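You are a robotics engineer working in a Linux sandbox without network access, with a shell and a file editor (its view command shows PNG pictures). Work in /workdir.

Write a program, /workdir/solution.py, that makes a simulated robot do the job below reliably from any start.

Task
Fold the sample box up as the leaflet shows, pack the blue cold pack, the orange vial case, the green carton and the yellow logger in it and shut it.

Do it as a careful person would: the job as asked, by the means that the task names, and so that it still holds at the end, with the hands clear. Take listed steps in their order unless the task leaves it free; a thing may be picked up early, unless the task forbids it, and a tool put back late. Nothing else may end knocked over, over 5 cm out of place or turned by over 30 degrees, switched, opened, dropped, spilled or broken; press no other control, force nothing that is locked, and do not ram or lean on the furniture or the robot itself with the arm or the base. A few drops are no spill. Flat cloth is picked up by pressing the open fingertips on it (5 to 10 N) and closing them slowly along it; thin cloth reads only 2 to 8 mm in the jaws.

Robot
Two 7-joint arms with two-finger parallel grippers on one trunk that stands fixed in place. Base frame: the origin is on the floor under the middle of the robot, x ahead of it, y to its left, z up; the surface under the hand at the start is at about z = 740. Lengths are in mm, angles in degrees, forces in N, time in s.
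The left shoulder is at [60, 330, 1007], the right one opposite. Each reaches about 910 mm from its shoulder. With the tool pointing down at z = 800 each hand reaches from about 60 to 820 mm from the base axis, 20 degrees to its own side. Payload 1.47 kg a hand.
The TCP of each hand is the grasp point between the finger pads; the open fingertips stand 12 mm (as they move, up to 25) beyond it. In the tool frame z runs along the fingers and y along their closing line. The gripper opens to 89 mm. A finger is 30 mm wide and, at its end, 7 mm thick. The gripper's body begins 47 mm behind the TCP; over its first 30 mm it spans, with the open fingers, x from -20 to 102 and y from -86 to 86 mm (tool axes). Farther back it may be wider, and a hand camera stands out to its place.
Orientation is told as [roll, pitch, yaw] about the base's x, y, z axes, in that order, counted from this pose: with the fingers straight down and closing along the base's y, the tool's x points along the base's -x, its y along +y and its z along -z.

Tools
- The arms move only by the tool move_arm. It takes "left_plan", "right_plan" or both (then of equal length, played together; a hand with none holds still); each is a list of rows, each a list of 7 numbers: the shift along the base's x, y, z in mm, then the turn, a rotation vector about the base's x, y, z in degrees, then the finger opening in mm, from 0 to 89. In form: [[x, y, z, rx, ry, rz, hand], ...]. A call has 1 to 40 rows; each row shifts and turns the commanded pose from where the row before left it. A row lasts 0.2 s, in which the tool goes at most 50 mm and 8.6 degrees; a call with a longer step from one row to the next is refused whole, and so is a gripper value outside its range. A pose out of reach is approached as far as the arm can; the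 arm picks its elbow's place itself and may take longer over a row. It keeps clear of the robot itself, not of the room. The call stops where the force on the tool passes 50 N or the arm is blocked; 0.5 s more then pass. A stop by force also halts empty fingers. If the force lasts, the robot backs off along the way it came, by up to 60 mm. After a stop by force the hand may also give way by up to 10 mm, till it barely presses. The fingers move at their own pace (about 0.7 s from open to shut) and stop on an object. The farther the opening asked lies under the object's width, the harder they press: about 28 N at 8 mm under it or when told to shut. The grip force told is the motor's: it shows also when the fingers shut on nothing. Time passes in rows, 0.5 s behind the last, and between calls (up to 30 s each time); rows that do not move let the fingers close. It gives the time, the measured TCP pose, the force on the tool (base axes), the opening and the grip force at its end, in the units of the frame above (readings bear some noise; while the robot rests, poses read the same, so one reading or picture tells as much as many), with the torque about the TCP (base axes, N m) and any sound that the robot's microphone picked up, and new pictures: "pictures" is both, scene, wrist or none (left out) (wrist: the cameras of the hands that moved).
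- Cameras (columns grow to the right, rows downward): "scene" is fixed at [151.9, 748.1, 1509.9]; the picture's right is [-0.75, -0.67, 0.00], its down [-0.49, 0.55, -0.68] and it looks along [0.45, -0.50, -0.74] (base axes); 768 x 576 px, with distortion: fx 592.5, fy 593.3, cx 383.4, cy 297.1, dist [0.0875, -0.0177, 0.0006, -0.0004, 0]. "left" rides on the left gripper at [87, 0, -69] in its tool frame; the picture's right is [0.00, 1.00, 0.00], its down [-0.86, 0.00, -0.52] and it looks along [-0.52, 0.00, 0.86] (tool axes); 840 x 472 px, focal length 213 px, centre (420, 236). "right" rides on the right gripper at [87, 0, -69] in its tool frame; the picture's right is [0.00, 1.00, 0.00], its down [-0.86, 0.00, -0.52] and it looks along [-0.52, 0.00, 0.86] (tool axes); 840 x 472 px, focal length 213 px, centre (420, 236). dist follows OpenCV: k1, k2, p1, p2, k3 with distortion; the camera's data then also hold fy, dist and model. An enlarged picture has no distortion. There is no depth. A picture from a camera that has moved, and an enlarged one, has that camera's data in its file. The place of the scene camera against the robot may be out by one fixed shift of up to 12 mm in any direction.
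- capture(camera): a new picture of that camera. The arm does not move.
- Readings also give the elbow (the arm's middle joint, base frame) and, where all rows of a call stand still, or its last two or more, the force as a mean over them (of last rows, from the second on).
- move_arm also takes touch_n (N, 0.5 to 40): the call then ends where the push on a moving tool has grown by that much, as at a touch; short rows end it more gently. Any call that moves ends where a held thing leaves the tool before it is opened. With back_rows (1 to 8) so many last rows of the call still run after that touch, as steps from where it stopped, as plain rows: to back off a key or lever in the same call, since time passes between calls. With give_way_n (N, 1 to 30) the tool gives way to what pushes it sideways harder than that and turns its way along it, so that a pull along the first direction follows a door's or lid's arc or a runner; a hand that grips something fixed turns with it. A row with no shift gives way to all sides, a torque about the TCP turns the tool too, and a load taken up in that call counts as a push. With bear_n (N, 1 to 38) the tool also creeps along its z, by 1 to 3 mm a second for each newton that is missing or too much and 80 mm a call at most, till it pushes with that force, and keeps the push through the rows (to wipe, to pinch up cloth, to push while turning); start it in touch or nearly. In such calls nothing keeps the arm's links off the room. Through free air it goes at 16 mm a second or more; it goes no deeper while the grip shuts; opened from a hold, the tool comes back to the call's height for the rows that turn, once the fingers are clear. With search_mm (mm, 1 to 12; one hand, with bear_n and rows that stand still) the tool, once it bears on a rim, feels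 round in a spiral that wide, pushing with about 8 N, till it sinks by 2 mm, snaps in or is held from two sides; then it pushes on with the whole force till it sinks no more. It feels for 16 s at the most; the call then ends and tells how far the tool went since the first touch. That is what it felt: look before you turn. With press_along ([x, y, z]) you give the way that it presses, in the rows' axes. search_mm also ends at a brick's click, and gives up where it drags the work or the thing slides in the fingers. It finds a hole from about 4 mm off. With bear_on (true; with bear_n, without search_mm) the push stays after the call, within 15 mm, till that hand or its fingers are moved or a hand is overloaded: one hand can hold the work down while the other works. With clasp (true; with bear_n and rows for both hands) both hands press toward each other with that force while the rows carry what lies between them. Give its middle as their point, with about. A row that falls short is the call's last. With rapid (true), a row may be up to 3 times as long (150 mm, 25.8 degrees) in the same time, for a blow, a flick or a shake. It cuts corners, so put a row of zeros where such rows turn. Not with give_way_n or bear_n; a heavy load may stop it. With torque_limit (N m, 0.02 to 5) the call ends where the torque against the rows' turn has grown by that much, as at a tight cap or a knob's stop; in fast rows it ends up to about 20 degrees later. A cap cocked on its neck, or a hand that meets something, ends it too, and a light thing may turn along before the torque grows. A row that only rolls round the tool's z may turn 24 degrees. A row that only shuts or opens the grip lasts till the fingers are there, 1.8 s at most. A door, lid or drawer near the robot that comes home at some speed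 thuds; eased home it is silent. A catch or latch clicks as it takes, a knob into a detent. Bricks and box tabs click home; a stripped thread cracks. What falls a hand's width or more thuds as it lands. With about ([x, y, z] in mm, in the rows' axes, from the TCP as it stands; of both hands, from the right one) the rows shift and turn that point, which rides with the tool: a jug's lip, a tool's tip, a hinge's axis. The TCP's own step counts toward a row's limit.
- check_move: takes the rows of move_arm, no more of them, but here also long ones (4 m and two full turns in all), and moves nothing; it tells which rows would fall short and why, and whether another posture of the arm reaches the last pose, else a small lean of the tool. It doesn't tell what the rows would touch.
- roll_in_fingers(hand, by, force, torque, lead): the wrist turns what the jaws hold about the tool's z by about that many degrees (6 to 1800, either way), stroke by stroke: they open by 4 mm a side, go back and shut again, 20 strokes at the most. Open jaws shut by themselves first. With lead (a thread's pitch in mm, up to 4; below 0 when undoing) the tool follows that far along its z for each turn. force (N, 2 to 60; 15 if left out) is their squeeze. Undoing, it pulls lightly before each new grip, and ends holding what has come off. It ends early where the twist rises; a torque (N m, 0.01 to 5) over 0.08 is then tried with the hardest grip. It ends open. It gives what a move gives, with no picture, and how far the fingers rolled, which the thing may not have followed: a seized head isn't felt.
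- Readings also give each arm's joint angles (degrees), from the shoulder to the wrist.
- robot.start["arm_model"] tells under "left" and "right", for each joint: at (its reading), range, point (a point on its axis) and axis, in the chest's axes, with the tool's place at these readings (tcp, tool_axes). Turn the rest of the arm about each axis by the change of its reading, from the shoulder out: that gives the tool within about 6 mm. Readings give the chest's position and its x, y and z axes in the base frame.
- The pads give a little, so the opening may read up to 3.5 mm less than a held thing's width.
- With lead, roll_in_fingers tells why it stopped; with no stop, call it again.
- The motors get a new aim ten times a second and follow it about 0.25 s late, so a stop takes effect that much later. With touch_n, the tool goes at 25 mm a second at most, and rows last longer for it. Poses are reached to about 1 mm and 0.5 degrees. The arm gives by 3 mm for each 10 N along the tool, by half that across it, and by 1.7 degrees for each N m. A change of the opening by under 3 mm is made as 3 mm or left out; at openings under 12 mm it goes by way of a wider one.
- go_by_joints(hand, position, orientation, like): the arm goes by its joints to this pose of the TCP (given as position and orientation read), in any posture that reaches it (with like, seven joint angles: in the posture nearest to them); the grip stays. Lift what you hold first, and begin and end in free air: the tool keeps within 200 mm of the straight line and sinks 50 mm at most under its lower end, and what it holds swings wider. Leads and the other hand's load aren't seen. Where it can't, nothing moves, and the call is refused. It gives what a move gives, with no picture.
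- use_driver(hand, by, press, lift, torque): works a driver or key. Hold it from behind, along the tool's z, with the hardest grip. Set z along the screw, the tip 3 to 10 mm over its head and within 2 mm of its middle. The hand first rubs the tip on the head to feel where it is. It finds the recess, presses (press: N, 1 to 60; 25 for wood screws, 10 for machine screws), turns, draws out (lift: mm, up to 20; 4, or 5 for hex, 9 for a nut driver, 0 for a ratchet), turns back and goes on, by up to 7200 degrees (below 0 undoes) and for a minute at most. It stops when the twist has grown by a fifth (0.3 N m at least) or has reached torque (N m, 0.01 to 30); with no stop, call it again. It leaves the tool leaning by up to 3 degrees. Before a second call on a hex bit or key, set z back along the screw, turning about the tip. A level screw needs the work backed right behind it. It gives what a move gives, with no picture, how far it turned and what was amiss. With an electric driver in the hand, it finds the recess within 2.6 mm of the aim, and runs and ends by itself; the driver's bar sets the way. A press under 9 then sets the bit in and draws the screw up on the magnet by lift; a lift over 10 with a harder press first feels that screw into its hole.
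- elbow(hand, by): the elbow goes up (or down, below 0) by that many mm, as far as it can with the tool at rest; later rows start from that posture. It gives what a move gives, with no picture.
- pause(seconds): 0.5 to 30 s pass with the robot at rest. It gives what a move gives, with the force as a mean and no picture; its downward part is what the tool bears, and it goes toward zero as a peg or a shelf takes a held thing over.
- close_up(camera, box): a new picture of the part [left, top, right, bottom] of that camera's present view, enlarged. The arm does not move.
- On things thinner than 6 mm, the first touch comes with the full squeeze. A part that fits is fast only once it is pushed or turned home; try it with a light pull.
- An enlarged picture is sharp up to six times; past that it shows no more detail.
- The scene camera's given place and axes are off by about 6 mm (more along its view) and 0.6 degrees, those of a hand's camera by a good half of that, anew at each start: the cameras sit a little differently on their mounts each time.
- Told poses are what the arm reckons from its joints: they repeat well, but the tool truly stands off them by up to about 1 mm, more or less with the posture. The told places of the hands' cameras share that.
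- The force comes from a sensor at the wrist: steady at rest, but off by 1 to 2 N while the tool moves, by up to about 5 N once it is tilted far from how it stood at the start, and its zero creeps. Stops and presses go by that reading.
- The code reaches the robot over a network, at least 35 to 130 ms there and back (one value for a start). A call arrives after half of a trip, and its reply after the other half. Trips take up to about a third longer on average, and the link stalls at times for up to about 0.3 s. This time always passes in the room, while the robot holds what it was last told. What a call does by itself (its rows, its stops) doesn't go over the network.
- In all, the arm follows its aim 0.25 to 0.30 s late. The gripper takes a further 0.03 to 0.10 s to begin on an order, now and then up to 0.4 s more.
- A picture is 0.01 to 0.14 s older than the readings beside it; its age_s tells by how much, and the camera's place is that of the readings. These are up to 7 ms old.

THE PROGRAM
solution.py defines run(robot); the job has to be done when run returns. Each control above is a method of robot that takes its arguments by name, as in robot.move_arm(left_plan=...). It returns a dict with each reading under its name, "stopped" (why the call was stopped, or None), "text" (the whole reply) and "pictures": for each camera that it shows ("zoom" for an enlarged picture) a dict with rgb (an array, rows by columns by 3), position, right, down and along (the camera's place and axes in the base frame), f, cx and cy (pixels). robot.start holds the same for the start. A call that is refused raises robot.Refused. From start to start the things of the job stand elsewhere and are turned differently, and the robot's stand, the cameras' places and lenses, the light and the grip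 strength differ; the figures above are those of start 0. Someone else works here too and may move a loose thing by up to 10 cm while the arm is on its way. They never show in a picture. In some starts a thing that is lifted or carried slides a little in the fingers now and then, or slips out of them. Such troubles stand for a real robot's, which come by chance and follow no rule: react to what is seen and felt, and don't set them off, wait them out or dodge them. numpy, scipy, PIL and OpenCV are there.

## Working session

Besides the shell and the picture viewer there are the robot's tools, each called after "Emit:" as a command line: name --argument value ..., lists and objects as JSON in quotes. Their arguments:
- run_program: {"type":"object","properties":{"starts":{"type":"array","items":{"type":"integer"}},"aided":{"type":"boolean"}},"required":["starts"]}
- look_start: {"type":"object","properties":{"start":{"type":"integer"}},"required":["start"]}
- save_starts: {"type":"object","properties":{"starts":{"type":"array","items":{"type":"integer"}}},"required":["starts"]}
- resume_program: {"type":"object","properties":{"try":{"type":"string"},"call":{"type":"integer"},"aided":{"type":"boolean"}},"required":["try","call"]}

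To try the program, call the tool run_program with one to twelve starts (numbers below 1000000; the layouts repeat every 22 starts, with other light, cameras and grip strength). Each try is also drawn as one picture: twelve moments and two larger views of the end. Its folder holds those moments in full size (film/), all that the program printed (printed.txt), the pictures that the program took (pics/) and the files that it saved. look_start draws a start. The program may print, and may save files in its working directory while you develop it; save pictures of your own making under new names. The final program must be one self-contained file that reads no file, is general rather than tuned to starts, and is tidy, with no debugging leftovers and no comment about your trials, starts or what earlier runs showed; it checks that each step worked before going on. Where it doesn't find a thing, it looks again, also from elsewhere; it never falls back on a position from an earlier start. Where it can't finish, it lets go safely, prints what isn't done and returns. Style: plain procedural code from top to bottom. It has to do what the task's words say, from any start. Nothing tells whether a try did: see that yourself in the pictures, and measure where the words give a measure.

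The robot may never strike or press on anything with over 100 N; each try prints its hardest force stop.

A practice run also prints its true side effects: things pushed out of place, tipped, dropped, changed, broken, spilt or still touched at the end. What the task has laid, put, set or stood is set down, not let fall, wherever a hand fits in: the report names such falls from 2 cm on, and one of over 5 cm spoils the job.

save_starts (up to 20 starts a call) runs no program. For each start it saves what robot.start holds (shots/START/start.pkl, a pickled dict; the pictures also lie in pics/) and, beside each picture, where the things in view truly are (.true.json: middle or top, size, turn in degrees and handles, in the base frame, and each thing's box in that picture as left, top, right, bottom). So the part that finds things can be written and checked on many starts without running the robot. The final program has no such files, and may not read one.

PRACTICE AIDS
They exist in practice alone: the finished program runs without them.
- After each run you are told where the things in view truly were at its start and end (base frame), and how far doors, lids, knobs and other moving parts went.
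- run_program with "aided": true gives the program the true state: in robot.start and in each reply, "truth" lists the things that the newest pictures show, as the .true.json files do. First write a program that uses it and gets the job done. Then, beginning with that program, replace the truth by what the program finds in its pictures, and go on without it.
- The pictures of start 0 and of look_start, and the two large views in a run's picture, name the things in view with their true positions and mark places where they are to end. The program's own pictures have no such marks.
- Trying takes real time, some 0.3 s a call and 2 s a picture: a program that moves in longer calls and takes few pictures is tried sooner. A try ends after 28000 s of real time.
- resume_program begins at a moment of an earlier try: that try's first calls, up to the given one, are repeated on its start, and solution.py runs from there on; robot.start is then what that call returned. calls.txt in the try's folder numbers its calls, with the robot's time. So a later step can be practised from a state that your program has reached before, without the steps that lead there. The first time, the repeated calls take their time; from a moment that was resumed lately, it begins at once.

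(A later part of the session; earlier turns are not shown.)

```bash
cd /workdir && cat dev/p4_fold.py; echo ------; cat dev/x.py
```

```text
# ---------------------------------------------------------------- folding

ACROSS, ALONG = np.array([1.0, 0.0]), np.array([0.0, 1.0])
OTHER = {"left": "right", "right": "left"}
PRESS = dict(bear_n=34, bear_on=True, press_along=[0, 0, -1])
GIVE = 0.6  # mm that a fingertip yields sideways for each newton


def holder(hand, u, v, lean=25, opening=50, turned=0):
    """Pose of a hand that is about to hold the card down, leaning away from the other hand."""
    return box_pose((u, v, 22), CAMERA_OUT[hand] + turned, opening, lean * unit(90 * SIDE[hand] + turned))


def hold(hand, pose):
    """Press the card on the table with both fingertips."""
    approach(hand, pose, height=130)
    if not touch(hand, (0, 0, -24), 4):
        raise Failed("the card was not felt under the holding hand")
    state.unloaded = force(hand)
    move(hand, still=5, **PRESS)


def brace(hand, push):
    """Let the holding hand lean against a coming sideways push (base axes, N)."""
    missing = push[:2] - (force(hand) - state.unloaded)[:2]
    move(hand, shifted(state.aim[hand], *(-0.7 * missing)), loaded=True, step=2.5, still=2, **PRESS)


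def flap(name, crease, inward, length, yaw):
    return SimpleNamespace(name=name, crease=np.array(crease, float), inward=np.array(inward, float), length=length, yaw=yaw)


def flap_pose(part, out, z, opening, tilt):
    """Pose with the working pad's edge `out` mm outside the crease and z above the table."""
    return box_pose((*(part.crease - out * part.inward), z), part.yaw, opening, -tilt * part.inward, -part.inward)


def flap_contact(part, angle):
    """Where the pad's edge stands (out, z) to hold the flap at that angle."""
    cos, sin = unit(angle)
    below = np.interp(angle, [45, 90], [10, 14])
    if angle <= 90:
        return part.length * cos + 1.5 * sin - 1.5, max(1.0, part.length * sin - below)
    radius = part.length - below
    return radius * cos + 1.5 * sin, 1.5 + radius * sin - 1.5 * cos


def pry(hand, part):
    """Lift a flat flap by the pad's friction on its edge, far enough for it to stay off the table."""
    length = part.length
    for attempt in range(6):
        squeeze = 12.0 + attempt
        inward = box_axes() @ [*part.inward, 0]
        brace(OTHER[hand], 5 * inward)
        approach(hand, flap_pose(part, length + 6, 6, 89, 3), height=105)
        touch(hand, (0, 0, -10), 3)
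        low = max(measured(hand)[2], flap_pose(part, 0, 0.4 + 0.4 * (attempt % 3), 89, 3)[2])
        way = [flap_pose(part, out, 0, 89, 3) for out in (length + 6, length, length - 5)]
        for pose, z in zip(way, (low, low, low - 1)):
            pose[2] = z
        free = force(hand)
        move(hand, *way, step=3, still=3)
        push = (free - force(hand)) @ inward
        if push < 2:
            continue
        start, radius = shifted(state.aim[hand], *(GIVE * (squeeze - push) * inward)), length - GIVE * squeeze
        arc = [shifted(start, *(radius * (1 - cos) * inward + [0, 0, (radius + 3) * sin]))
               for cos, sin in map(unit, np.linspace(0, 44, 9))]
        move(hand, arc[0], *arc, loaded=True, still=3)
        push = (free - force(hand)) @ inward
        move(hand, shifted(state.aim[hand], *(-34 * inward)), loaded=True, step=12)
        if push > 2:
            state.folds[part.name] = 20.0
            state.loose.add(part.name)
            return
    raise Failed("the %s would not come off the table" % part.name)


def push_up(hand, part, angle):
    """Push a flap that stands off the table over to the angle; returns the way back."""
    angles = np.linspace(10, angle, int(angle / 6))
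    way = [flap_pose(part, *flap_contact(part, a), 60 if a < 70 else 30, 5) for a in angles]
    outside = flap_pose(part, part.length + 8, 30, 60, 5)
    if np.linalg.norm(measured(hand)[:2] - outside[:2]) > 40 or measured(hand)[2] > TABLE + 100:
        travel(hand, outside, height=105)
    glide(hand, outside, shifted(outside, z=-28.5), *way, still=2)
    return [pose for pose, a in zip(way, angles) if a >= 0.5 * angle][::-2]


def fold_over(hand, part, angle, seconds):
    """Fold the flap to the angle and keep it there, so that its crease sets before it springs back."""
    if part.name not in state.loose:
        pry(hand, part)
    back = push_up(hand, part, angle)
    wait(seconds)
    glide(hand, *back, shifted(back[-1], z=60), loaded=True)
    state.folds[part.name] = 0.57 * angle - 2
    state.loose.update(name for name, panel in PANELS.items() if panel.parent == part.name and name.endswith("ear"))


def set_fold(part, angle, seconds, least, stand):
    """Overfold with the left hand, further each time, till the flap is seen to rest at `least` degrees or more."""
    for _ in range(4):
        fold_over("left", part, angle, seconds)
        travel("left", box_pose((*stand, 110), part.yaw, 89))
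        look_at_box("left", part.name, *[name for name in sorted(state.loose) if PANELS[name].parent == part.name])
        if state.folds[part.name] >= least:
            return
        angle, seconds = min(173, angle + 2 + 1.5 * (least - state.folds[part.name])), min(30, 1.5 * seconds)
    raise Failed("the %s keeps springing back" % part.name)


def side_wall(sign, facing=1):
    return flap(FLANK[sign] + " side", (101.5 * sign, 25 * facing), -sign * ACROSS, 52.5, 180 + 90 * facing)


def carry_box(hand, *places):
    """Slide the box, pinched by a wall, through the places (x, y, yaw), and let go of it."""
    start, was = shifted(measured(hand), z=1.5), state.box
    stops = [was, *places]
    way = [carried_along(start, was, place) for first, last in zip(stops, stops[1:])
           for place in np.linspace(first, last, 2 + int(abs(last[2] - first[2]) / 4))[1:]]
    glide(hand, *way, step=20)
    state.box = np.array(places[-1], float)
    grip(hand, 40)
    rise(hand, 130)


def work_places():
    """The blank's way to where both hands reach all of it; one that lies the wrong way round is swung lid toward the robot."""
    edge = state.top[:, 0].min()
    x = np.clip(edge + 85, 525, 550)
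    y = np.interp(x, [525, 550], [232, 212])
    swing = [(max(500, edge + 60), y, yaw) for yaw in (state.box[2], 0) if state.box[2] > 60]
    return [np.array(place, float) for place in (*swing, (x, y, 0))]


def clear_the_way():
    places = work_places()
    taken = swept([state.box, *places], 6) | swept(places[-1:] * 2, 28)
    for item in sorted(THINGS, key=lambda each: each.at[1]):
        put_aside(item, taken)


def bring_to_work_place():
    """Stand the nearer side up where the blank lies, and slide the blank by it."""
    facing = 1 if state.box[2] < 90 else -1
    turned = 90 * (facing - 1) - 0.5 * wrap(state.box[2], 180)
    short = np.clip(stretch("right", holder("right", 0, -50 * facing, turned=turned)) - REACH, 0, 35)
    hold("right", holder("right", -short * facing, -50 * facing, turned=turned))
    part = side_wall(-facing, facing)
    pry("left", part)
    push_up("left", part, 90)
    glide("left", box_pose((*part.crease, 30), part.yaw, 10), loaded=True)
    grip("left", 0)
    state.folds[part.name] = 55.0
    park("right")
    carry_box("left", *work_places())
    travel("left", box_pose((0, 60, 130), 270, 89))
    look_at_box("left", part.name)


def raise_sides():
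    hold("right", holder("right", 0, -50))
    for sign in FLANK:
        set_fold(side_wall(sign), 152, 20, 84, (0, 50))


def fold_ear(hand, sign):
    """Sweep an ear round its crease with the inner finger, then squeeze it toward its wall.

    The left hand does the back ears and the right hand the front ears.
    """
    end = SIDE[hand]

    def pose(u, v, opening, z=14.0):
        return box_pose((sign * u, end * v, z), CAMERA_OUT[hand], opening, 15 * end * ALONG, -sign * ACROSS)

    name = "%s %s ear" % (FLANK[sign], END[end])
    approach(hand, pose(140, 112, 20, 75))
    outside = max(140, 126 - 50 * np.tan(np.radians(max(-50, state.folds[name]))))
    way = []
    for fold in np.linspace(0, 120, 11):
        cos, sin = unit(fold)
        u = 102.5 - 34 * sin + np.interp(fold, [0, 70, 110], [14, 7, -3])
        way.append(pose(u, 78 + 34 * cos + 15 * sin, max(20, 5 * np.ceil((126 - u) / 5))))
    squeeze = [pose(103 - opening, v, opening) for opening, v in ((32, 58), (24, 52), (20, 50))]
    glide(hand, pose(outside, 112, 20, 65), pose(outside, 112, 20), *way, *squeeze, still=2)
    wait(3)
    clear = pose(70, 98, 60)
    glide(hand, way[-1], way[-3], clear, shifted(clear, z=80), loaded=True)
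    state.folds[name] = 90.0
    state.loose.discard(name)


def fold_ears():
    brace("right", np.zeros(3))
    for sign in (1, -1):
        fold_ear("left", sign)
    park("right")
    hold("left", holder("left", 0, 58, lean=12, opening=30))
    for sign in (1, -1):
        fold_ear("right", sign)


def roll_inner_wall(part):
    """The leading finger rolls the inner wall over the ears while the other comes to back the front wall."""
    outline = np.array([[0, 0], [7, 0], [13, 11]]) @ turn(0, 0, 25)[:2, :2].T

    def leading(crease, angle, radius):
        along, normal = unit(180 - angle), unit(270 - angle)
        v, z = crease + radius * along + (1.5 + np.max(-outline @ normal)) * normal
        return box_pose((0, v, z), -180, 55, -25 * ALONG, ALONG)

    rising = [leading(np.array([-81.5, 1.5]), angle, 92) for angle in np.linspace(35, 90, 8)]
    curling = [leading(np.array([-80.0, 54.5]), angle, 39) for angle in np.linspace(100, 180, 9)]
    travel("right", shifted(rising[0], *(box_axes() @ [0, -25, 0])), height=150)
    glide("right", *rising, *curling)
    for z, opening, tilt in ((36, 45, 25), (33, 41, 12), (31, 36, 0), (23, 30, 0), (18, 29, 0), (12, 26, 0), (12, 20, 0), (12, 14, 0)):
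        move("right", flap_pose(part, 1.0, z, opening, tilt), loaded=True, step=4)
    move("right", flap_pose(part, -3.5, 12, 0, 0), loaded=True, step=4, still=3)
    grip("right", 30)
    rise("right", 100)


def press_tabs_home():
    for u in (0, -55, 55):
        travel("right", box_pose((u, -76, 70), -180, 0), height=0)
        touch("right", (0, 0, -20), 4)
        move("right", still=5, bear_n=20, press_along=[0, 0, -1])
        rise("right", 95)


def close_front():
    part = flap("front wall", (0, -81.5), ALONG, 111, -180)
    fold_over("right", part, 92, 10)
    roll_inner_wall(part)
    press_tabs_home()
    state.loose.clear()
    state.folds.update(dict.fromkeys(("near side", "far side", "front wall", "wall top", "inner wall"), 90.0))
    park("left")
    travel("right", box_pose((0, -30, 130), -180, 89))
    look_at_box("right")


def fold_wings_and_flap():
    """Slide the tray toward the right hand, so that it can hold the lid down, and crease the lid's three flaps."""
    travel("right", box_pose((0, -78, 30), -180, 40))
    grip("right", 0)
    carry_box("right", work_places()[-1] - [0, 90, 0])
    hold("right", holder("right", 0, 165))
    for sign in FLANK:
        set_fold(flap(FLANK[sign] + " wing", (97 * sign, 245), -sign * ACROSS, 44, 270), 170, 8, 89, (0, 270))
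    set_fold(flap("flap", (0, 288), -ALONG, 42, 180), 118, 3, 55, (0, 265))
    park("right")
------
def experiment():
    hand, sign, end = 'left', -1, 1
    state.aim[hand][6] = 20
    look_at_box(hand)
    def pose(u, v, opening, z=10.0):
        return box_pose((sign * u, end * v, z), CAMERA_OUT[hand], opening, 15 * end * ALONG, -sign * ACROSS)
    way = []
    for fold in np.linspace(0, 120, 11):
        cos, sin = unit(fold)
        u = 102.5 - 44 * sin + np.interp(fold, [0, 70, 110], [14, 7, -3])
        way.append(pose(u, 93 + 44 * cos, max(20, 5 * np.ceil((126 - u) / 5))))
    glide(hand, pose(140, 137, 20, 65), pose(140, 137, 20)); show('down', hand, ACROSS, True)
    squeeze = [pose(103 - opening, v, opening) for opening, v in ((32, 58), (24, 52), (20, 50))]
    for k, p in enumerate(way + squeeze):
        glide(hand, p, loaded=True); snap(hand); show('sweep %d' % k, hand, ACROSS)
    wait(3)
    clear = pose(70, 98, 60)
    glide(hand, way[-1], way[-3], clear, shifted(clear, z=80), loaded=True); snap(hand); show('done')
    raise Failed('end')
```

```bash
cd /workdir && cat dev/p2_vision.py
```

```text
# ---------------------------------------------------------------- the blank and the things

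def blank_panels():
    """name: (parent, a point of the crease, the way out from the crease, outline), all in the flat blank."""
    def strip(v0, half0, v1, half1):
        return [(-half0, v0), (half0, v0), (half1, v1), (-half1, v1)]

    panels = {"base": (None, (0, 0), (0, 1), strip(-81.5, 101.5, 81.5, 101.5)),
              "front wall": ("base", (0, -81.5), (0, -1), strip(-81.5, 103, -134.5, 103)),
              "wall top": ("front wall", (0, -134.5), (0, -1), strip(-134.5, 103, -141.5, 103)),
              "inner wall": ("wall top", (0, -141.5), (0, -1), strip(-141.5, 98.5, -192.5, 95.5)),
              "back wall": ("base", (0, 81.5), (0, 1), strip(81.5, 101.5, 134.5, 101.5)),
              "lid": ("back wall", (0, 134.5), (0, 1), strip(134.5, 97, 288, 97)),
              "flap": ("lid", (0, 288), (0, 1), strip(288, 92, 330, 80))}
    side = np.array([(101.5, -76.5), (154, -76.5), (154, 76.5), (101.5, 76.5)])
    ear = np.array([(104.5, 76.5), (152, 76.5), (152, 116.5), (142, 137.5), (104.5, 137.5)])
    wing = np.array([(97, 139), (118, 152), (132, 169), (141, 191), (141, 262.5), (97, 279.5)])
    for sign, name in FLANK.items():
        panels[name + " side"] = ("base", (101.5 * sign, 0), (sign, 0), side * [sign, 1])
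        panels[name + " wing"] = ("lid", (97 * sign, 0), (sign, 0), wing * [sign, 1])
        for end, which in END.items():
            panels["%s %s ear" % (name, which)] = (name + " side", (0, 78 * end), (0, end), ear * [sign, end])
    return {name: SimpleNamespace(parent=parent, crease=np.array([*crease, 0.0]), axis=np.cross([*out, 0], [0, 0, 1]),
                                  outline=np.c_[outline, np.zeros(len(outline))])
            for name, (parent, crease, out, outline) in panels.items()}


def thing(name, size, place, squeeze, colour):
    """colour tells from log(red / green) and log(blue / green) which pixels may show the thing."""
    return SimpleNamespace(name=name, size=np.array(size, float), place=np.array(place, float), squeeze=squeeze,
                           colour=colour, at=None, packed=False)


FLANK, END = {-1: "near", 1: "far"}, {-1: "front", 1: "back"}
PANELS = blank_panels()
THINGS = [thing("blue cold pack", (85, 50, 20), (-41, 30), 7, lambda red, blue: (blue - red > 0.33) & (blue > 0.08)),
          thing("orange vial case", (80, 40, 22), (43, -28), 7, lambda red, blue: red > 0.22 + 0.3 * abs(blue)),
          thing("green carton", (75, 35, 22), (-42, -31), 4, lambda red, blue: (red < -0.36) & (blue < -0.2)),
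          thing("yellow logger", (62, 34, 18), (45, 35), 7, lambda red, blue: (red > 0) & (blue < np.minimum(-0.44, -0.16 - 2 * red)))]


def panel_frames(box, folds):
    """Each panel's (rotation, shift) from the flat blank into the base frame."""
    frames = {None: (turn(0, 0, box[2]), np.array([*box[:2], TABLE + 1.5]))}
    for name, part in PANELS.items():
        rotation, shift = frames[part.parent]
        if folds.get(name):
            fold = turn(*(part.axis * folds[name]))
            rotation, shift = rotation @ fold, shift + rotation @ (part.crease - fold @ part.crease)
        frames[name] = rotation, shift
    return frames


# ---------------------------------------------------------------- pictures

MAP_CORNER, MAP_SIZE = np.array([100.0, -700.0]), np.array([900, 1500])


def take_view(hand):
    """A new picture of the hand's camera as colour ratios, balanced on the grey gripper and then on the green table."""
    picture = note(state.robot.capture(camera=hand))["pictures"][hand]
    rgb = cv2.GaussianBlur(picture["rgb"].astype(np.float32), (0, 0), 0.7) + 3
    grey = np.median(rgb[425:465, 300:540], axis=(0, 1))
    rgb *= 130 / grey
    rgb[390:] = 1
    red, blue, lit = np.log(rgb[..., 0] / rgb[..., 1]), np.log(rgb[..., 2] / rgb[..., 1]), rgb.max(axis=2) > 45
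    greenish = lit & (abs(red + 0.2) < 0.11) & (abs(blue + 0.12) < 0.14)
    if greenish.mean() > 0.02:
        red, blue = red - np.median(red[greenish]) - 0.19, blue - np.median(blue[greenish]) - 0.15
    return SimpleNamespace(hand=hand, red=red, blue=blue, lit=lit, tinted=rgb.max(axis=2) > 25, tan=red - 0.5 * blue,
                           table=lit & (abs(red + 0.19) < 0.09) & (abs(blue + 0.15) < 0.1),
                           eye=np.array(picture["position"], float), f=picture["f"],
                           axes=np.array([picture[key] for key in ("right", "down", "along")], float),
                           centre=np.array([picture["cx"], picture["cy"]]) - 0.5)


def camera(view):
    """Place and axes of the view's camera, put right by what is known of its mount."""
    mount = state.mount[view.hand]
    return view.eye + mount[:3] @ view.axes, turn(*mount[3:]) @ view.axes


def project(view, points):
    eye, frame = camera(view)
    seen = (points - eye) @ frame.T
    return view.centre + view.f * seen[..., :2] / np.maximum(seen[..., 2:], 1e-3)


def on_plane(view, pixels, height=0.0):
    """Where the pixels' rays meet a level plane that high above the table."""
    eye, frame = camera(view)
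    rays = (pixels - view.centre) / view.f @ frame[:2] + frame[2]
    return eye[:2] + rays[..., :2] * (TABLE + height - eye[2]) / np.minimum(rays[..., 2:], -1e-3)


def sample(image, pixels):
    pixels = np.clip(pixels, -9, 9999).astype(np.float32)
    return cv2.remap(image.astype(np.float32), pixels[..., 0], pixels[..., 1], cv2.INTER_LINEAR)


def from_above(view, image, cell):
    """The image laid on the table, as a map with x down its rows."""
    x, y = np.mgrid[:MAP_SIZE[0]:cell, :MAP_SIZE[1]:cell] + MAP_CORNER[:, None, None]
    return sample(image, project(view, np.dstack([x, y, np.full_like(x, TABLE)])))


def card_shadow(view, box, folds, cell):
    """Map of the part of the table that the card hides from the camera."""
    eye = camera(view)[0]
    mask = np.zeros(-(-MAP_SIZE // cell), np.uint8)
    frames = panel_frames(box, folds)
    for name, part in PANELS.items():
        rays = part.outline @ frames[name][0].T + frames[name][1] - eye
        spots = eye[:2] + rays[:, :2] * (TABLE + 1.5 - eye[2]) / np.minimum(rays[:, 2:], -20)
        cv2.fillConvexPoly(mask, np.round((spots - MAP_CORNER)[:, ::-1] * 16 / cell).astype(np.int32), 1, shift=4)
    return mask


# ---------------------------------------------------------------- finding the box

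def rough_fit(view, starts, scanned=()):
    """Move the model, and swing the scanned panels, till it covers the most card and the least table."""
    evidence = from_above(view, (view.lit & (view.tan > 0.24)) - 0.3 * (view.lit & (view.tan < 0.12)) - view.table, 3)

    def score(box, folds):
        return cv2.mean(evidence * card_shadow(view, box, folds, 3))[0]

    def climb(box, folds):
        best = score(box, folds)
        for step in (32, 16, 8, 4, 2):
            while True:
                near = [box + step * sign * way for way in np.diag([1, 1, 0.25]) for sign in (1, -1)]
                scores = [score(other, folds) for other in near]
                if max(scores) <= best + 1e-5:
                    break
                best, box = max(scores), near[int(np.argmax(scores))]
        return best, box

    folds = dict(state.folds)
    for _ in range(2 if scanned else 1):
        starts = [max((climb(np.array(start, float), folds) for start in starts), key=lambda found: found[0])[1]]
        for name in scanned:
            swing = max(range(-40, 41, 4), key=lambda by: score(starts[0], {**folds, name: state.folds[name] + by}) - 4e-6 * abs(by))
            folds[name] = state.folds[name] + swing
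    return starts[0], folds


def outline_matches(view, box, folds, reach):
    """For points on the model's silhouette, the card's edge within `reach` pixels across it.

    Returns {panel: (points in the flat blank, edge pixels, edge normals)}.
    """
    frames, mask = panel_frames(box, folds), card_shadow(view, box, folds, 1)
    offsets = np.arange(-reach - 3, reach + 3.1, 0.5)
    matches = {}
    for name, part in PANELS.items():
        def pixels(points):
            return project(view, points @ frames[name][0].T + frames[name][1])

        sides = [np.linspace(a, b, 2 + int(np.linalg.norm(b - a) / 4))
                 for a, b in zip(part.outline, np.roll(part.outline, 1, axis=0))]
        points = np.vstack([side[1:-1] for side in sides])
        along = pixels(np.vstack([side[2:] for side in sides])) - pixels(points)
        normals = along[:, ::-1] * [1, -1] / np.maximum(np.linalg.norm(along, axis=1), 1e-9)[:, None]
        for_out = np.sum(normals * (pixels(points) - pixels(0.9 * points + 0.1 * part.outline.mean(axis=0))), axis=1)
        normals *= np.sign(for_out)[:, None]
        points[:, 2] = 1.5 * np.sign(np.sum(normals * (pixels(points + [0, 0, 1]) - pixels(points)), axis=1))
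        line = pixels(points)[:, None] + offsets[:, None] * normals[:, None]
        outside = on_plane(view, pixels(points) + 3 * normals, 1.5) - MAP_CORNER
        tan, lit = sample(view.tan, line), sample(view.lit, line)
        drop = np.maximum(tan[:, 4:-8] - tan[:, 8:-4], 0) * (tan[:, :-12] > 0.24) * (tan[:, 12:] < 0.14) * (lit[:, 12:] > 0.9)
        weight = drop ** 4 * (abs(np.arange(drop.shape[1]) - np.argmax(drop, axis=1)[:, None]) <= 3)
        found = (drop.max(axis=1) > 0.1) & (sample(mask, outside[:, None, ::-1])[:, 0] < 0.5)
        if found.any():
            across = weight[found] @ offsets[6:-6] / weight[found].sum(axis=1)
            matches[name] = points[found], pixels(points[found]) + across[:, None] * normals[found], normals[found]
    return matches


def fine_fit(views, box, folds, calibrated=()):
    """Fit place, folds and the mounts of the calibrated hands' cameras to the card's edges.

    Returns the place, the folds and the edges' misses in pixels.
    """
    names = sorted(state.loose)
    prior = np.array([*box, *[folds[name] for name in names], *np.zeros(6 * len(calibrated))])
    slack = np.array([8, 8, 3] + [5] * len(names) + [3, 3, 3, 0.4, 0.4, 0.4] * len(calibrated))

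    def unpack(values):
        state.mount.update(zip(calibrated, values[3 + len(names):].reshape(-1, 6)))
        return values[:3], {**folds, **dict(zip(names, values[3:]))}

    def misses(values):
        frames = panel_frames(*unpack(values))
        gaps = [np.sum((project(view, points @ frames[name][0].T + frames[name][1]) - edge) * normals, axis=1)
                for view, found in zip(views, matches) for name, (points, edge, normals) in found.items()]
        return np.concatenate([*gaps, (values - prior) / slack])

    values = prior
    for reach in (10, 6, 3):
        matches = [outline_matches(view, *unpack(values), reach) for view in views]
        values = least_squares(misses, values, loss="cauchy", f_scale=reach / 4, x_scale=slack, max_nfev=15).x
    gaps = misses(values)[:-len(prior)]
    return *unpack(values), gaps


def misfit(view, box, folds):
    """Areas (mm2) of table seen where the model has card, and of card seen beside the model."""
    def grown(by):
        return cv2.dilate(shadow, np.ones((by, by))) > 0

    shadow = card_shadow(view, box, folds, 3)
    card = view.lit & (view.tan > 0.26) & ~np.any([cv2.dilate(item.colour(view.red, view.blue).astype(np.uint8), np.ones((9, 9)))
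                                                  for item in THINGS], axis=0)
    bare = from_above(view, view.table, 3)[cv2.erode(shadow, np.ones((7, 7))) > 0]
    return 9 * bare.sum(), 9 * from_above(view, card, 3)[grown(19) & ~grown(7)].sum()


def box_agrees(view, box, folds, gaps):
    return np.sum(abs(gaps) < 1.5) > max(40, 0.6 * len(gaps)) and max(misfit(view, box, folds)) < 900


def see_box(hand, scanned=()):
    """Bring the model up to date with one picture; tells whether the two agree."""
    view = take_view(hand)
    nearby = [state.box + [*(60 * unit(way)), spin] for way in range(0, 360, 90) for spin in (-15, 15)]
    for starts, swung in (([state.box], scanned), ([state.box], sorted(state.loose)), (nearby, scanned)):
        guess = rough_fit(view, starts, swung)
        box, folds, gaps = fine_fit([view], *guess)
        if box_agrees(view, box, folds, gaps):
            state.box, state.folds = box, folds
            return True
    return False


def look_at_box(hand, *scanned):
    """Find the box and the scanned folds anew: from where the hand is, then from higher up."""
    for _ in range(3):
        if see_box(hand, scanned):
            return
        glide(hand, shifted(measured(hand), z=50))
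    raise Failed("the box does not look as it should by now")


def approach(hand, pose, height=110.0):
    """Look at the box from above the pose, then go down to where the pose is by that look."""
    was = state.box
    travel(hand, at_least(pose, height), height)
    look_at_box(hand)
    travel(hand, carried_along(pose, was, state.box), height)


# ---------------------------------------------------------------- finding the things

def corners(item, at, floor=0.0, inset=0.0):
    """The eight corners of the thing lying at (x, y, heading), that high above the table."""
    cube = np.mgrid[-0.5:1, -0.5:1, -0.5:1].reshape(3, -1).T * (item.size - 2 * inset)
    return cube @ turn(0, 0, at[2]).T + [at[0], at[1], TABLE + floor + item.size[2] / 2]


def sight(view, item, floor=0.0):
    """Fit the thing's rounded block to each patch of its colour; returns the best (x, y, heading), or None."""
    mask = (item.colour(view.red, view.blue) & view.tinted).astype(np.uint8)
    mask = cv2.morphologyEx(cv2.medianBlur(mask, 3), cv2.MORPH_CLOSE, np.ones((5, 5)))
    ways = unit(np.arange(0, 360, 15))
    found = []
    for outline in cv2.findContours(mask, cv2.RETR_EXTERNAL, cv2.CHAIN_APPROX_SIMPLE)[0]:
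        hull = cv2.convexHull(outline)[:, 0]
        spots = on_plane(view, hull, floor + item.size[2] / 2)
        middle = (spots.min(axis=0) + spots.max(axis=0)) / 2
        if len(hull) < 4 or not 0.5 < cv2.contourArea(spots.astype(np.float32)) / np.prod(item.size[:2]) < 3.5:
            continue
        scale = (np.array([*middle, TABLE + floor]) - view.eye) @ view.axes[2] / view.f

        def misses(values):
            block = project(view, corners(item, values, floor, 3))
            gaps = np.max(block @ ways, axis=0) - np.max(hull @ ways, axis=0)
            return np.append(gaps * scale + values[3], values[3] - 2)

        fits = [least_squares(misses, [*middle, angle, 2], loss="soft_l1", max_nfev=20) for angle in (0, 60, 120)]
        best = min(fits, key=lambda fit: fit.cost)
        miss = np.sqrt(np.mean(best.fun ** 2)) + 0.3 * abs(best.x[3] - 2)
        if miss < 2.8 and cv2.pointPolygonTest(state.top, tuple(best.x[:2]), True) > -20:
            found.append((miss, best.x[:3]))
    return min(found, key=lambda each: each[0], default=(None, None))[1]


def views_from(hand, stands):
    """One view from each (x, y, height, yaw), taken only when it is asked for."""
    for x, y, height, yaw in stands:
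        travel(hand, tip_pose(np.array([x, y, TABLE + height]), yaw, 89))
        yield take_view(hand)


BLANK_STANDS = [(550, 200, 180, 90), (560, 200, 140, 180), (540, 220, 180, 270)]
THING_STANDS = [(560, -20, 200, -90), (620, -150, 240, -180), (560, -150, 240, -270)]
SPARE_STANDS = [(680, -250, 170, -130), (460, -300, 170, -230), (560, 40, 200, -180), (520, -80, 260, -30)]


def find_thing(item):
    """Search the table and the tray for the thing."""
    for view in views_from("right", THING_STANDS + SPARE_STANDS):
        item.at = sight(view, item)
        if item.at is not None:
            return
    raise Failed("the %s was not found" % item.name)


def map_table(views):
    """Keep the outline of the table top and a map of where it is bare."""
    seen = np.max([from_above(view, view.table, 4) for view in views], axis=0) > 0.5
    state.free = cv2.morphologyEx(seen.astype(np.uint8), cv2.MORPH_OPEN, np.ones((5, 5)))
    outlines = cv2.findContours(state.free, cv2.RETR_EXTERNAL, cv2.CHAIN_APPROX_SIMPLE)[0]
    if not outlines:
        raise Failed("the table was not seen")
    state.top = cv2.convexHull((max(outlines, key=cv2.contourArea)[:, 0, ::-1] * 4 + MAP_CORNER).astype(np.float32))[:, 0]


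def survey():
    """See the blank from all sides, which also tells how the cameras sit on their mounts, and find the things."""
    for hand in SIDE:
        unfold_arm(hand, tip_pose(np.array([*PARKING[hand], TABLE + 240]), CAMERA_OUT[hand], 89))
    state.folds = dict.fromkeys(PANELS, 0.0)
    for shift in ([0, 0, 0, 0], [-40, 70, 40, 20], [30, -50, 20, -20]):
        views = list(views_from("left", np.add(BLANK_STANDS, shift)))
        park("left")
        views += views_from("right", np.add(THING_STANDS, shift))
        park("right")
        for view in views[:3]:
            guess = rough_fit(view, [(570, 170, yaw) for yaw in range(-45, 300, 45)])
            box, folds, gaps = fine_fit(views, *guess, calibrated=list(SIDE))
            if all(box_agrees(each, box, folds, gaps) for each in views):
                state.box = np.array([*box[:2], wrap(box[2] - 90) + 90])
                map_table(views)
                for item in THINGS:
                    item.at = next((at for at in (sight(each, item) for each in views[:2:-1]) if at is not None), None)
                    if item.at is None:
                        find_thing(item)
                return
            state.mount = {hand: np.zeros(6) for hand in SIDE}
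    raise Failed("the flat box was not found")
```

```bash
cd /workdir && cat dev/p3_things.py dev/p5_lid.py dev/p6_run.py
```

```text
# ---------------------------------------------------------------- handling the things

def grasp(item):
    """The pose that has the thing between the pads. A far one is reached by leaning along it, and turns as they close."""
    bearing = heading(item.at[:2] - SHOULDER["right"])
    skew = wrap(item.at[2] - bearing, 180)
    for lean in range(0, 48, 3):
        along = bearing + skew - np.clip(skew, -0.5 * lean, 0.5 * lean) * (abs(skew) > 40)
        tip = [*(item.at[:2] + 0.15 * lean * unit(along)), TABLE + 4 + 14 * np.sin(np.radians(lean))]
        pose = tip_pose(np.array(tip), along - 180, item.size[1], -lean * unit(along))
        if stretch("right", pose) < REACH:
            return opened(pose, item.size[1] + 16 + 0.7 * abs(along - bearing - skew))
    raise Failed("the %s lies out of reach" % item.name)


def holds(item):
    return abs(state.now["right_grip_width"] - item.size[1] + 2) < 5 and state.now["right_finger_force"] > 1.5


def take(item):
    """Look at the thing from just above, and close the fingers on it; returns the pose of the grip."""
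    for _ in range(6):
        was = item.at
        travel("right", opened(shifted(grasp(item), z=75), 89), height=110)
        item.at = sight(take_view("right"), item)
        if item.at is None:
            find_thing(item)
        elif np.linalg.norm(item.at[:2] - was[:2]) < 25 and abs(wrap(item.at[2] - was[2], 180)) < 20:
            pose = grasp(item)
            travel("right", shifted(pose, z=36), height=0)
            if not move("right", pose, step=5, touch_n=4):
                grip("right", item.size[1] - item.squeeze)
                if holds(item):
                    state.carried = item
                    return opened(pose, item.size[1] - item.squeeze)
                grip("right", pose[6])
    raise Failed("the %s could not be gripped" % item.name)


def set_down(item, pose):
    """Lower the thing to about the pose, till it is felt to stand, and let it go."""
    travel("right", shifted(pose, z=30), height=0)
    touch("right", (0, 0, -36), 3, step=3)
    grip("right", item.size[1] + 7)
    state.carried = None
    rise("right", 110)


def footprint(item, margin):
    """Map of the table under the thing and that far round it."""
    mask = np.zeros_like(state.free)
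    spots = (corners(item, item.at, inset=-margin)[:, :2] - MAP_CORNER)[:, ::-1] / 4
    return cv2.fillConvexPoly(mask, cv2.convexHull(np.round(spots).astype(np.int32)), 1) > 0


def swept(places, margin):
    """Map of the table that the flat blank covers on its way through the places, and that far round it."""
    mask = np.zeros_like(state.free)
    outline = np.vstack([part.outline for part in PANELS.values()])
    for was, now in zip(places, places[1:]):
        for x, y, yaw in np.linspace(was, now, 16):
            spots = ((outline @ turn(0, 0, yaw).T)[:, :2] + [x, y] - MAP_CORNER)[:, ::-1] / 4
            cv2.fillConvexPoly(mask, cv2.convexHull(np.round(spots).astype(np.int32)), 1)
    return cv2.distanceTransform(1 - mask, cv2.DIST_L2, 5) * 4 <= margin


def free_spot(item, taken):
    """The nearest place within easy reach with room for the thing and the fingers."""
    bare = ((state.free > 0) | footprint(item, 16)) & ~taken
    for other in THINGS:
        if other is not item and not other.packed:
            bare &= ~footprint(other, 4)
    room = cv2.distanceTransform(bare.astype(np.uint8), cv2.DIST_L2, 5) * 4
    cells = np.moveaxis(np.indices(room.shape), 0, -1) * 4 + MAP_CORNER
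    room *= abs(np.linalg.norm(cells - SHOULDER["right"], axis=2) - 530) < 150
    if room.max() < 44:
        raise Failed("there is no room to put the %s aside" % item.name)
    spots = cells[room >= min(room.max(), 64)]
    return spots[np.argmin(np.linalg.norm(spots - item.at[:2], axis=1))]


def put_aside(item, taken):
    """Move the thing to a free spot, if it lies in the way or too far off to be packed with an upright hand."""
    for _ in range(4):
        if not (taken & footprint(item, 0)).any() and not grasp(item)[4:6].any():
            return
        free_spot(item, taken)
        pose = take(item)
        shift = free_spot(item, taken) - item.at[:2]
        state.free |= footprint(item, 16) & (cv2.fillConvexPoly(
            np.zeros_like(state.free), np.round((state.top - MAP_CORNER)[:, ::-1] / 4).astype(np.int32), 1) > 0)
        item.at = item.at + [*shift, 0]
        if not move("right", shifted(pose, z=34), shifted(pose, *shift, 34), step=25) and holds(item):
            set_down(item, shifted(pose, *shift))
        else:
            state.carried = None
            rise("right", 110)
            find_thing(item)
    raise Failed("the %s could not be put aside" % item.name)


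def in_hand(item, height):
    """Where the held thing is, whose underside hangs about that high; None if it is not seen."""
    return sight(take_view("right"), item, height)


def pack(item):
    """Carry the thing over its place in the tray, see how it sits in the fingers, and set it down."""
    for _ in range(5):
        put_aside(item, swept([state.box, state.box], 10))
        pose = take(item)
        goal = opened(box_pose((*item.place, 7), -180, item.size[1]), pose[6])
        if not move("right", shifted(pose, z=72), shifted(goal, z=69), step=30) and holds(item):
            see_box("right")
            goal = opened(box_pose((*item.place, 7), -180, item.size[1]), pose[6])
            at = in_hand(item, 72)
            if at is not None:
                goal[:2] += measured("right")[:2] - at[:2]
            set_down(item, goal)
            item.packed = True
            return
        state.carried = None
        rise("right", 110)
        find_thing(item)
    raise Failed("the %s could not be packed" % item.name)


# ---------------------------------------------------------------- the lid

def lid_point(total, radius, off=0.0):
    """(v, z) of a point on the lid, or `off` mm outside it, when the back wall and then the lid have turned by `total`."""
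    hinge = np.array([81.5, 1.5]) + 53 * unit(min(total, 90))
    return hinge + radius * unit(total) + off * unit(total - 90)


def hold_side_wall():
    approach("right", box_pose((-101.5, -30, 40), -270, 35, -42 * ALONG), height=130)
    grip("right", 0)


def let_go_side_wall():
    grip("right", 30)
    glide("right", shifted(measured("right"), *(box_axes() @ [0, -70, 70])))


def raise_back_wall():
    """Lift the lid by its far wing, which creases the back wall."""
    def pose(total, opening):
        return box_pose((94, *lid_point(total, 100, -24)), 270, opening, (30 - total) * ALONG - 8 * ACROSS)

    hold_side_wall()
    approach("left", pose(0, 35), height=130)
    grip("left", 0)
    glide("left", *[pose(total, 0) for total in np.linspace(0, 85, 18)], still=2)
    wait(5)
    glide("left", *[pose(total, 0) for total in np.linspace(80, 40, 9)], loaded=True)
    grip("left", 35)
    glide("left", shifted(measured("left"), *(-70 * axes(measured("left"))[:, 2])))
    rise("left", 260)
    let_go_side_wall()
    park("left")
    state.folds["back wall"] = 32.0
    state.loose.add("back wall")
    travel("right", box_pose((0, 0, 150), -180, 89))
    look_at_box("right", "back wall")


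def lid_pose(total):
    """The left hand pushing the lid; toward the end it turns so that its other finger backs the back wall."""
    if total < 145:
        v, z = lid_point(total, np.interp(total, [128, 145], [120, 80]), np.interp(total, [0, 50, 120, 145], [25, 15, 4, 1.5]))
        return box_pose((0, v, max(z, 22)), np.interp(total, [70, 120], [270, 180]), np.interp(total, [100, 125], [20, 89]),
                        40 * ALONG, ACROSS - ALONG)
    behind = np.array([84.0, 42.0])
    points = np.array([lid_point(total, radius, 1.5) for radius in np.arange(60, 100, 0.2)]) - behind
    front = points[np.argmin(abs(np.linalg.norm(points, axis=1) - 89))]
    return box_pose((0, *behind), 180, 89, wrap(180 - heading(front)) * ALONG, ALONG)


def tuck_pose(v, z, lean):
    return box_pose((0, v, z), -270, 50, -lean * ALONG)


def shut_lid():
    """The left hand swings the lid over, and the right one bends its flap in behind the front wall."""
    hold_side_wall()
    travel("left", shifted(lid_pose(15), y=70), height=240)
    glide("left", *map(lid_pose, np.arange(15, 129, 4)), still=2)
    let_go_side_wall()
    state.folds.update({"back wall": 90.0, "lid": 38.0})
    state.loose.add("lid")
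    see_box("right")
    glide("left", *map(lid_pose, np.linspace(131, 160, 11)), still=2)
    state.folds["lid"] = 70.0
    see_box("right")
    travel("right", tuck_pose(-122, 72, 0), height=95)
    glide("right", tuck_pose(-105, 67, 0), tuck_pose(-93, 61, 5), tuck_pose(-80, 60, 14), step=6, still=2)
    glide("left", *map(lid_pose, (162, 164, 166, 167)), still=2)
    glide("right", tuck_pose(-110, 70, 14), tuck_pose(-150, 100, 30))
    glide("left", *map(lid_pose, np.linspace(170, 181.5, 6)), still=2)
    wait(20)
    down = measured("left")
    glide("left", shifted(down, y=4, z=10), shifted(down, y=4, z=100), step=15)
    park("left")
    wait(10)
    state.folds["lid"] = 90.0
    travel("right", box_pose((0, 0, 130), -180, 89))
    look_at_box("right", "lid")
    park("right")


# ---------------------------------------------------------------- the job

def pack_things():
    for item in THINGS:
        pack(item)


def let_go():
    """Set down what is still held and take both hands clear."""
    if state.carried is not None:
        touch("right", (0, 0, TABLE - measured("right")[2]), 4, step=5)
    for hand in SIDE:
        grip(hand, min(89, state.now[hand + "_grip_width"] + 20))
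        move(hand, at_least(measured(hand), 200))


STEPS = [("find the box and the things", survey), ("make room", clear_the_way),
         ("bring the box within reach", bring_to_work_place), ("raise the sides", raise_sides), ("fold the ears in", fold_ears),
         ("fold the front wall over", close_front), ("fold the lid's wings and flap", fold_wings_and_flap),
         ("raise the back wall", raise_back_wall), ("pack the things", pack_things), ("shut the lid", shut_lid)]


def run(robot):
    state.robot = robot
    note(robot.start)
    for hand in SIDE:
        state.aim[hand] = measured(hand)
    for number, (_, step) in enumerate(STEPS):
        try:
            step()
        except (Failed, robot.Refused) as trouble:
            let_go()
            print("Stopped: %s. Not done: %s." % (trouble, "; ".join(name for name, _ in STEPS[number:])))
            return
    print("The box is folded, packed and shut.")
```

```bash
cd /workdir && cat dev/dbg.py dev/e.py dev/res.py dev/last.sh dev/v.py dev/redo.py dev/off.py dev/mont.py; ls; ls tries 2>/dev/null | tail -5
```

```text
# ================================================================ DEV ONLY
import json, pickle, time, traceback
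np.set_printoptions(precision=1, suppress=True, linewidth=200)
LOG = open('log.txt', 'w')
def log(*a): print(*a, file=LOG, flush=True)
TR = {}
NC = [0]
SAVED = open('looks.pkl', 'wb')
STATES = open('states.pkl', 'wb')
_note = note
def note(reply):
    NC[0] += 1
    for t in reply.get('truth', []) or []: TR[t['name']] = t
    for l in reply.get('text', '').split('\n'):
        if any(w in l.lower() for w in ('click', 'thud', 'sound', 'crack')): log('    SOUND', NC[0] - 1, l[:100])
    st = reply.get('stopped')
    if st and 'changed' not in st: log('    STOP', NC[0] - 1, st[:140])
    return _note(reply)
def short(n): return n.replace('sample box ', '').replace('left ', 'N').replace('right ', 'F').replace('near ', 'N').replace('far ', 'F').replace('back ', 'b').replace('front ', 'f').replace('lid ', '').replace(' wall', '').replace('side', 'S').replace('wing', 'W').replace('ear', 'E').replace('wall', '')
def tname(n): return 'sample box ' + n.replace('near ', 'left ').replace('far ', 'right ').replace('wing', 'lid wing').replace('flap', 'lid flap')
def fresh(): return {t['name']: t for t in state.now.get('truth', []) or []}
def tbox():
    b = TR['sample box']; yaw = b['yaw']
    ax = [t['axis'] for n, t in fresh().items() if n.endswith(('back wall', 'front wall', 'left side', 'right side'))]
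    if ax: yaw += np.mean([wrap(heading(a) - yaw, 90) for a in ax]) * 0.7
    return np.array([*b['centre'][:2], yaw])
def tipb(h, finger=None):
    p = measured(h); p[6] = state.now[h + '_grip_width']; R = axes(p)
    a = 0 if finger is None else np.sign(R[:2, 1] @ (box_axes()[:2, :2] @ finger)) * p[6] / 2
    return box_axes().T @ (p[:3] + R @ [0, a, tip_length(p[6])] - box_point(0, 0, 0))
def angles(): return ' '.join(f"{short(n)}{t['now']:.0f}" for n, t in sorted(TR.items()) if 'now' in t and abs(t['now']) > 0.6)
def show(tag, h=None, finger=None, J=False):
    s = ''
    if h: s = f"{h[0]} tip{tipb(h, finger)} F{box_axes().T @ force(h)} g{state.now[h+'_grip_width']:.0f}" + (str(np.array(state.now[h + '_joint angles']).round().astype(int)) if J else '')
    log(f"#{NC[0]-1} t{state.now['t']:.0f}", tag, s, angles())
def snap(cam): return take_view(cam)
_take_view = take_view
def take_view(hand):
    v = _take_view(hand)
    pickle.dump(dict(call=NC[0] - 1, hand=hand, truth=fresh(), box=state.box, folds=dict(state.folds), loose=set(state.loose), mount=dict(state.mount), top=state.top), SAVED); SAVED.flush()
    return v
_box_agrees = box_agrees
def box_agrees(view, box, folds, gaps):
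    ok = _box_agrees(view, box, folds, gaps)
    if state.box is not None or not ok:
        e = ''
        if 'sample box' in fresh():
            d = box - tbox(); d[2] = wrap(d[2]); e = f"err{d}"
        e += ' ' + ' '.join(f"{short(n)}{folds[n]:.0f}" + (f"/{fresh()[tname(n)]['now']:.0f}" if tname(n) in fresh() else '') for n in sorted(state.loose))
        log(f"  look#{NC[0]-1} {view.hand[0]} {'ok' if ok else 'BAD'} n{np.sum(abs(gaps) < 1.5)}/{len(gaps)} a{np.round(misfit(view, box, folds)).astype(int)} {e}")
    return ok
_sight = sight
def sight(view, item, floor=0.0):
    at = _sight(view, item, floor)
    if state.folds.get('front wall') or at is None or view.eye[2] < TABLE + 215:
        t = fresh().get(item.name)
        log(f"  sight#{NC[0]-1} {item.name[0]} floor{floor:.0f}", at, '' if t is None or at is None else f"err{np.r_[at[:2] - t['centre'][:2], wrap(at[2] - t['yaw'] - 90 * (item.name[0] == 'y'), 180)]} z{t['foot_top_z'][0] - 740:.0f} tilt{t['tilt']}")
    return at
SC = []
def zoom(P=(0, 0, 20), r=130):
    if not SC: SC.append(state.robot.start['pictures'].get('scene') or note(state.robot.capture(camera='scene'))['pictures']['scene'])
    c = SC[0]; d = box_point(*P) - np.array(c['position']); z = d @ c['along']
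    x = c['cx'] + c['f'] * (d @ c['right']) / z; y = c['cy'] + c['f'] * (d @ c['down']) / z; w = r * c['f'] / z
    note(state.robot.close_up(camera='scene', box=[int(max(0, x - w * 4 / 3)), int(max(0, y - w)), int(min(768, x + w * 4 / 3)), int(min(576, y + w))]))
def traced(name, hand=None):
    f = globals()[name]
    def g(*a, **k):
        r = f(*a, **k)
        h = hand or next((x for x in a if isinstance(x, str) and x in SIDE), None)
        show(name + ' ' + ' '.join(short(x.name) for x in a if hasattr(x, 'name')), h)
        return r
    globals()[name] = g
for _n in ('pry', 'push_up', 'hold'): traced(_n)
for _n in ('take', 'set_down', 'roll_inner_wall'): traced(_n, 'right')
def stepped(i, name, f):
    def g():
        keep = {k: v for k, v in vars(state).items() if k not in ('robot', 'now', 'carried')}
        pickle.dump(dict(step=i, call=NC[0] - 1, state=keep, things=[(t.at, t.packed) for t in THINGS], TR=TR), STATES); STATES.flush()
        t0 = time.time()
        try: f()
        except Exception as e:
            log('FAILED', ' < '.join(f"{x.name}:{x.lineno}" for x in traceback.extract_tb(e.__traceback__)[::-1] if x.name != 'g'), e); raise
        show(f"== {i} {name} ({time.time() - t0:.0f}s) box{state.box}")
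    return g
STEPS[:] = [(n, stepped(i, n, f)) for i, (n, f) in enumerate(STEPS)]
_run = run
def run(robot):
    if robot.start['t'] < 1: return _run(robot)
    import os
    here = pickle.loads(bytes.fromhex(RESUME))
    vars(state).update(here['state']); TR.update(here['TR']); NC[0] = here['call']
    for t, (at, packed) in zip(THINGS, here['things']): t.at, t.packed = at, packed
    del STEPS[:here['step']]
    _run(robot)
# python3 dev/res.py RUN STEP [LOOKCALL]: build a solution.py that resumes at that step (or, at a look, runs experiment() of dev/x.py, then the steps after STEP)
import sys,glob,pickle,subprocess,zlib
d=sorted(glob.glob(f'/workdir/runs/{sys.argv[1]}*'))[-1]; f=open(d+'/states.pkl','rb')
while True:
    h=pickle.load(f)
    if h['step']==int(sys.argv[2]): break
extra=''
if len(sys.argv)>3:
    f=open(d+'/looks.pkl','rb')
    while True:
        l=pickle.load(f)
        if l['call']==int(sys.argv[3]): break
    h['state'].update({k:l[k] for k in('box','folds','loose','mount')}); h['call']=l['call']; h['TR'].update(l['truth'])
    extra=open('/workdir/dev/x.py').read()+f"\nSTEPS[{h['step']}] = ('experiment', stepped({h['step']}, 'experiment', experiment))\n"
subprocess.run(['sh','/workdir/dev/mk.sh'])
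s=open('/workdir/solution.py').read().replace("bytes.fromhex(RESUME)","__import__('zlib').decompress(bytes.fromhex(%r))"%zlib.compress(pickle.dumps(h)).hex())
open('/workdir/solution.py','w').write(s+extra); print(d.split('/')[-1],'call',h['call'])
d=$(ls -d /workdir/runs/* | tail -1); echo $d; sed -e 's/STOP stopped in row [0-9]* ([a-z]* hand): the force on the tool changed.*/TOUCH/' -e 's/  */ /g' $d/log.txt 2>/dev/null | cut -c1-220; grep -v '^truly' $d/printed.txt | tail -n 6 | cut -c1-300
# python3 dev/v.py RUN call call ... : looks with item masks and the box model as it was before the look
exec(open('/workdir/dev/off.py').read())
import sys
L=looks(rundir(sys.argv[1])); out=[]
for c in sys.argv[2:]:
    v=load(L[int(c)]); im=draw(v,state.box,state.folds,1) if state.box is not None else cv2.imread(v.file)
    for it in THINGS:
        m=(it.colour(v.red,v.blue)&v.tinted).astype(np.uint8)
        cv2.drawContours(im,cv2.findContours(m,cv2.RETR_EXTERNAL,cv2.CHAIN_APPROX_NONE)[0],-1,dict(b=(255,255,0),o=(255,0,255),g=(0,0,255),y=(255,0,0))[it.name[0]],1)
    cv2.putText(im,c,(70,14),0,.5,(0,0,255),1); out.append(im[:400,60:780])
if len(out)%2 and len(out)>1: out.append(out[0]*0)
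cv2.imwrite('/workdir/tmp/a.png',np.vstack([np.hstack(out[i:i+2]) for i in range(0,len(out),2)]))
# python3 dev/re.py RUN call [scanned names]: redo a look offline
exec(open('/workdir/dev/off.py').read())
import sys
L=looks(rundir(sys.argv[1])); l=L[int(sys.argv[2])]; v=load(l); extra=sys.argv[3:]
state.loose=set(state.loose)|set(extra); t=time.time()
box,folds,g=fine_fit([v],*rough_fit(v,[state.box],extra))
print(box,{n:round(float(folds[n])) for n in state.loose},np.sum(abs(g)<1.5),len(g),misfit(v,box,folds),time.time()-t)
print(l['truth']['sample box']['centre'],{n[11:]:round(t['now']) for n,t in l['truth'].items() if abs(t.get('now',0))>1})
cv2.imwrite('/workdir/tmp/a.png',draw(v,box,folds,1))
# offline harness: loads core+vision with a fake robot
import json,glob,time,cv2,numpy as np
np.set_printoptions(precision=1,suppress=True,linewidth=200)
exec(open('/workdir/dev/p1_core.py').read()+open('/workdir/dev/p2_vision.py').read())
class Fake:
    def capture(self,camera):
        c=json.load(open(self.f.replace('.png','.json'))); c['rgb']=cv2.imread(self.f)[...,::-1]; return dict(pictures={camera:c})
state.robot=Fake()
def view_of(f):
    state.robot.f=f; v=take_view('left' if f.endswith('left.png') else 'right'); v.file=f; return v
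def truth_of(s):
    T={}
    for f in glob.glob(f'/workdir/shots/{s}/pics/*.true.json'):
        for t in json.load(open(f))['things']: T[t['name']]=t
    return T
def draw(v,box,folds,z=1):
    im=cv2.resize(cv2.imread(v.file),None,fx=z,fy=z,interpolation=cv2.INTER_CUBIC); fr=panel_frames(box,folds)
    for n,(pts,edge,nor) in outline_matches(v,box,folds,3).items():
        for e in edge: cv2.circle(im,tuple(((e+.5)*z-.5).round().astype(int).tolist()),1,(255,0,0),-1)
    for n,p in PANELS.items():
        for a,b in zip(p.outline,np.roll(p.outline,1,0)):
            P=project(v,np.linspace(a,b,int(np.linalg.norm(b-a)/3)+2)@fr[n][0].T+fr[n][1])
            for q in ((P+.5)*z-.5).round():
                if 0<=q[0]<im.shape[1] and 0<=q[1]<im.shape[0]: im[int(q[1]),int(q[0])]=(0,0,255)
    return im
import pickle
def looks(d):
    out=[]; f=open(d+'/looks.pkl','rb')
    while True:
        try: out.append(pickle.load(f))
        except EOFError: break
    files={h:sorted(glob.glob(f'{d}/pics/*_{h}.png'))[1:] for h in SIDE}
    for h in SIDE:
        mine=[l for l in out if l['hand']==h]
        for l,x in zip(mine,files[h][-len(mine):] if mine else []): l['file']=x
    return {l['call']:l for l in out}
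def load(l):
    state.box,state.folds,state.loose,state.mount,state.top=l['box'],dict(l['folds']),l['loose'],dict(l['mount']),l['top']
    return view_of(l['file'])
def rundir(n): return sorted(glob.glob(f'/workdir/runs/{n}*' if n!='last' else '/workdir/runs/*'))[-1]
import sys,glob,cv2,numpy as np
d=sorted(glob.glob('/workdir/runs/*'))[-1] if sys.argv[1]=='last' else glob.glob(f'/workdir/runs/{sys.argv[1]}*')[0]
pat=sys.argv[2] if len(sys.argv)>2 else 'zoom'
fs=sorted(glob.glob(f'{d}/pics/*{pat}*.png'))
if len(sys.argv)>3: fs=eval('fs['+sys.argv[3]+']') if ':' in sys.argv[3] else [fs[int(i)] for i in sys.argv[3].split(',')]
n=len(fs); cols=1 if n==1 else 2 if n<=4 else 3 if n<=9 else 4
w=min(700,1400//cols)
ims=[]
for f in fs:
    m=cv2.imread(f); m=cv2.resize(m,(w,int(w*m.shape[0]/m.shape[1])),interpolation=cv2.INTER_AREA); cv2.putText(m,f.split('/')[-1][:-4],(3,14),0,.5,(0,0,255),1); ims.append(m)
h=max(m.shape[0] for m in ims); ims=[np.pad(m,((0,h-m.shape[0]),(0,0),(0,0))) for m in ims]
while len(ims)%cols: ims.append(ims[0]*0)
cv2.imwrite('/workdir/tmp/a.png',np.vstack([np.hstack(ims[i:i+cols]) for i in range(0,len(ims),cols)]))
dev
pics
runs
shots
solution.py
start0
tmp
```

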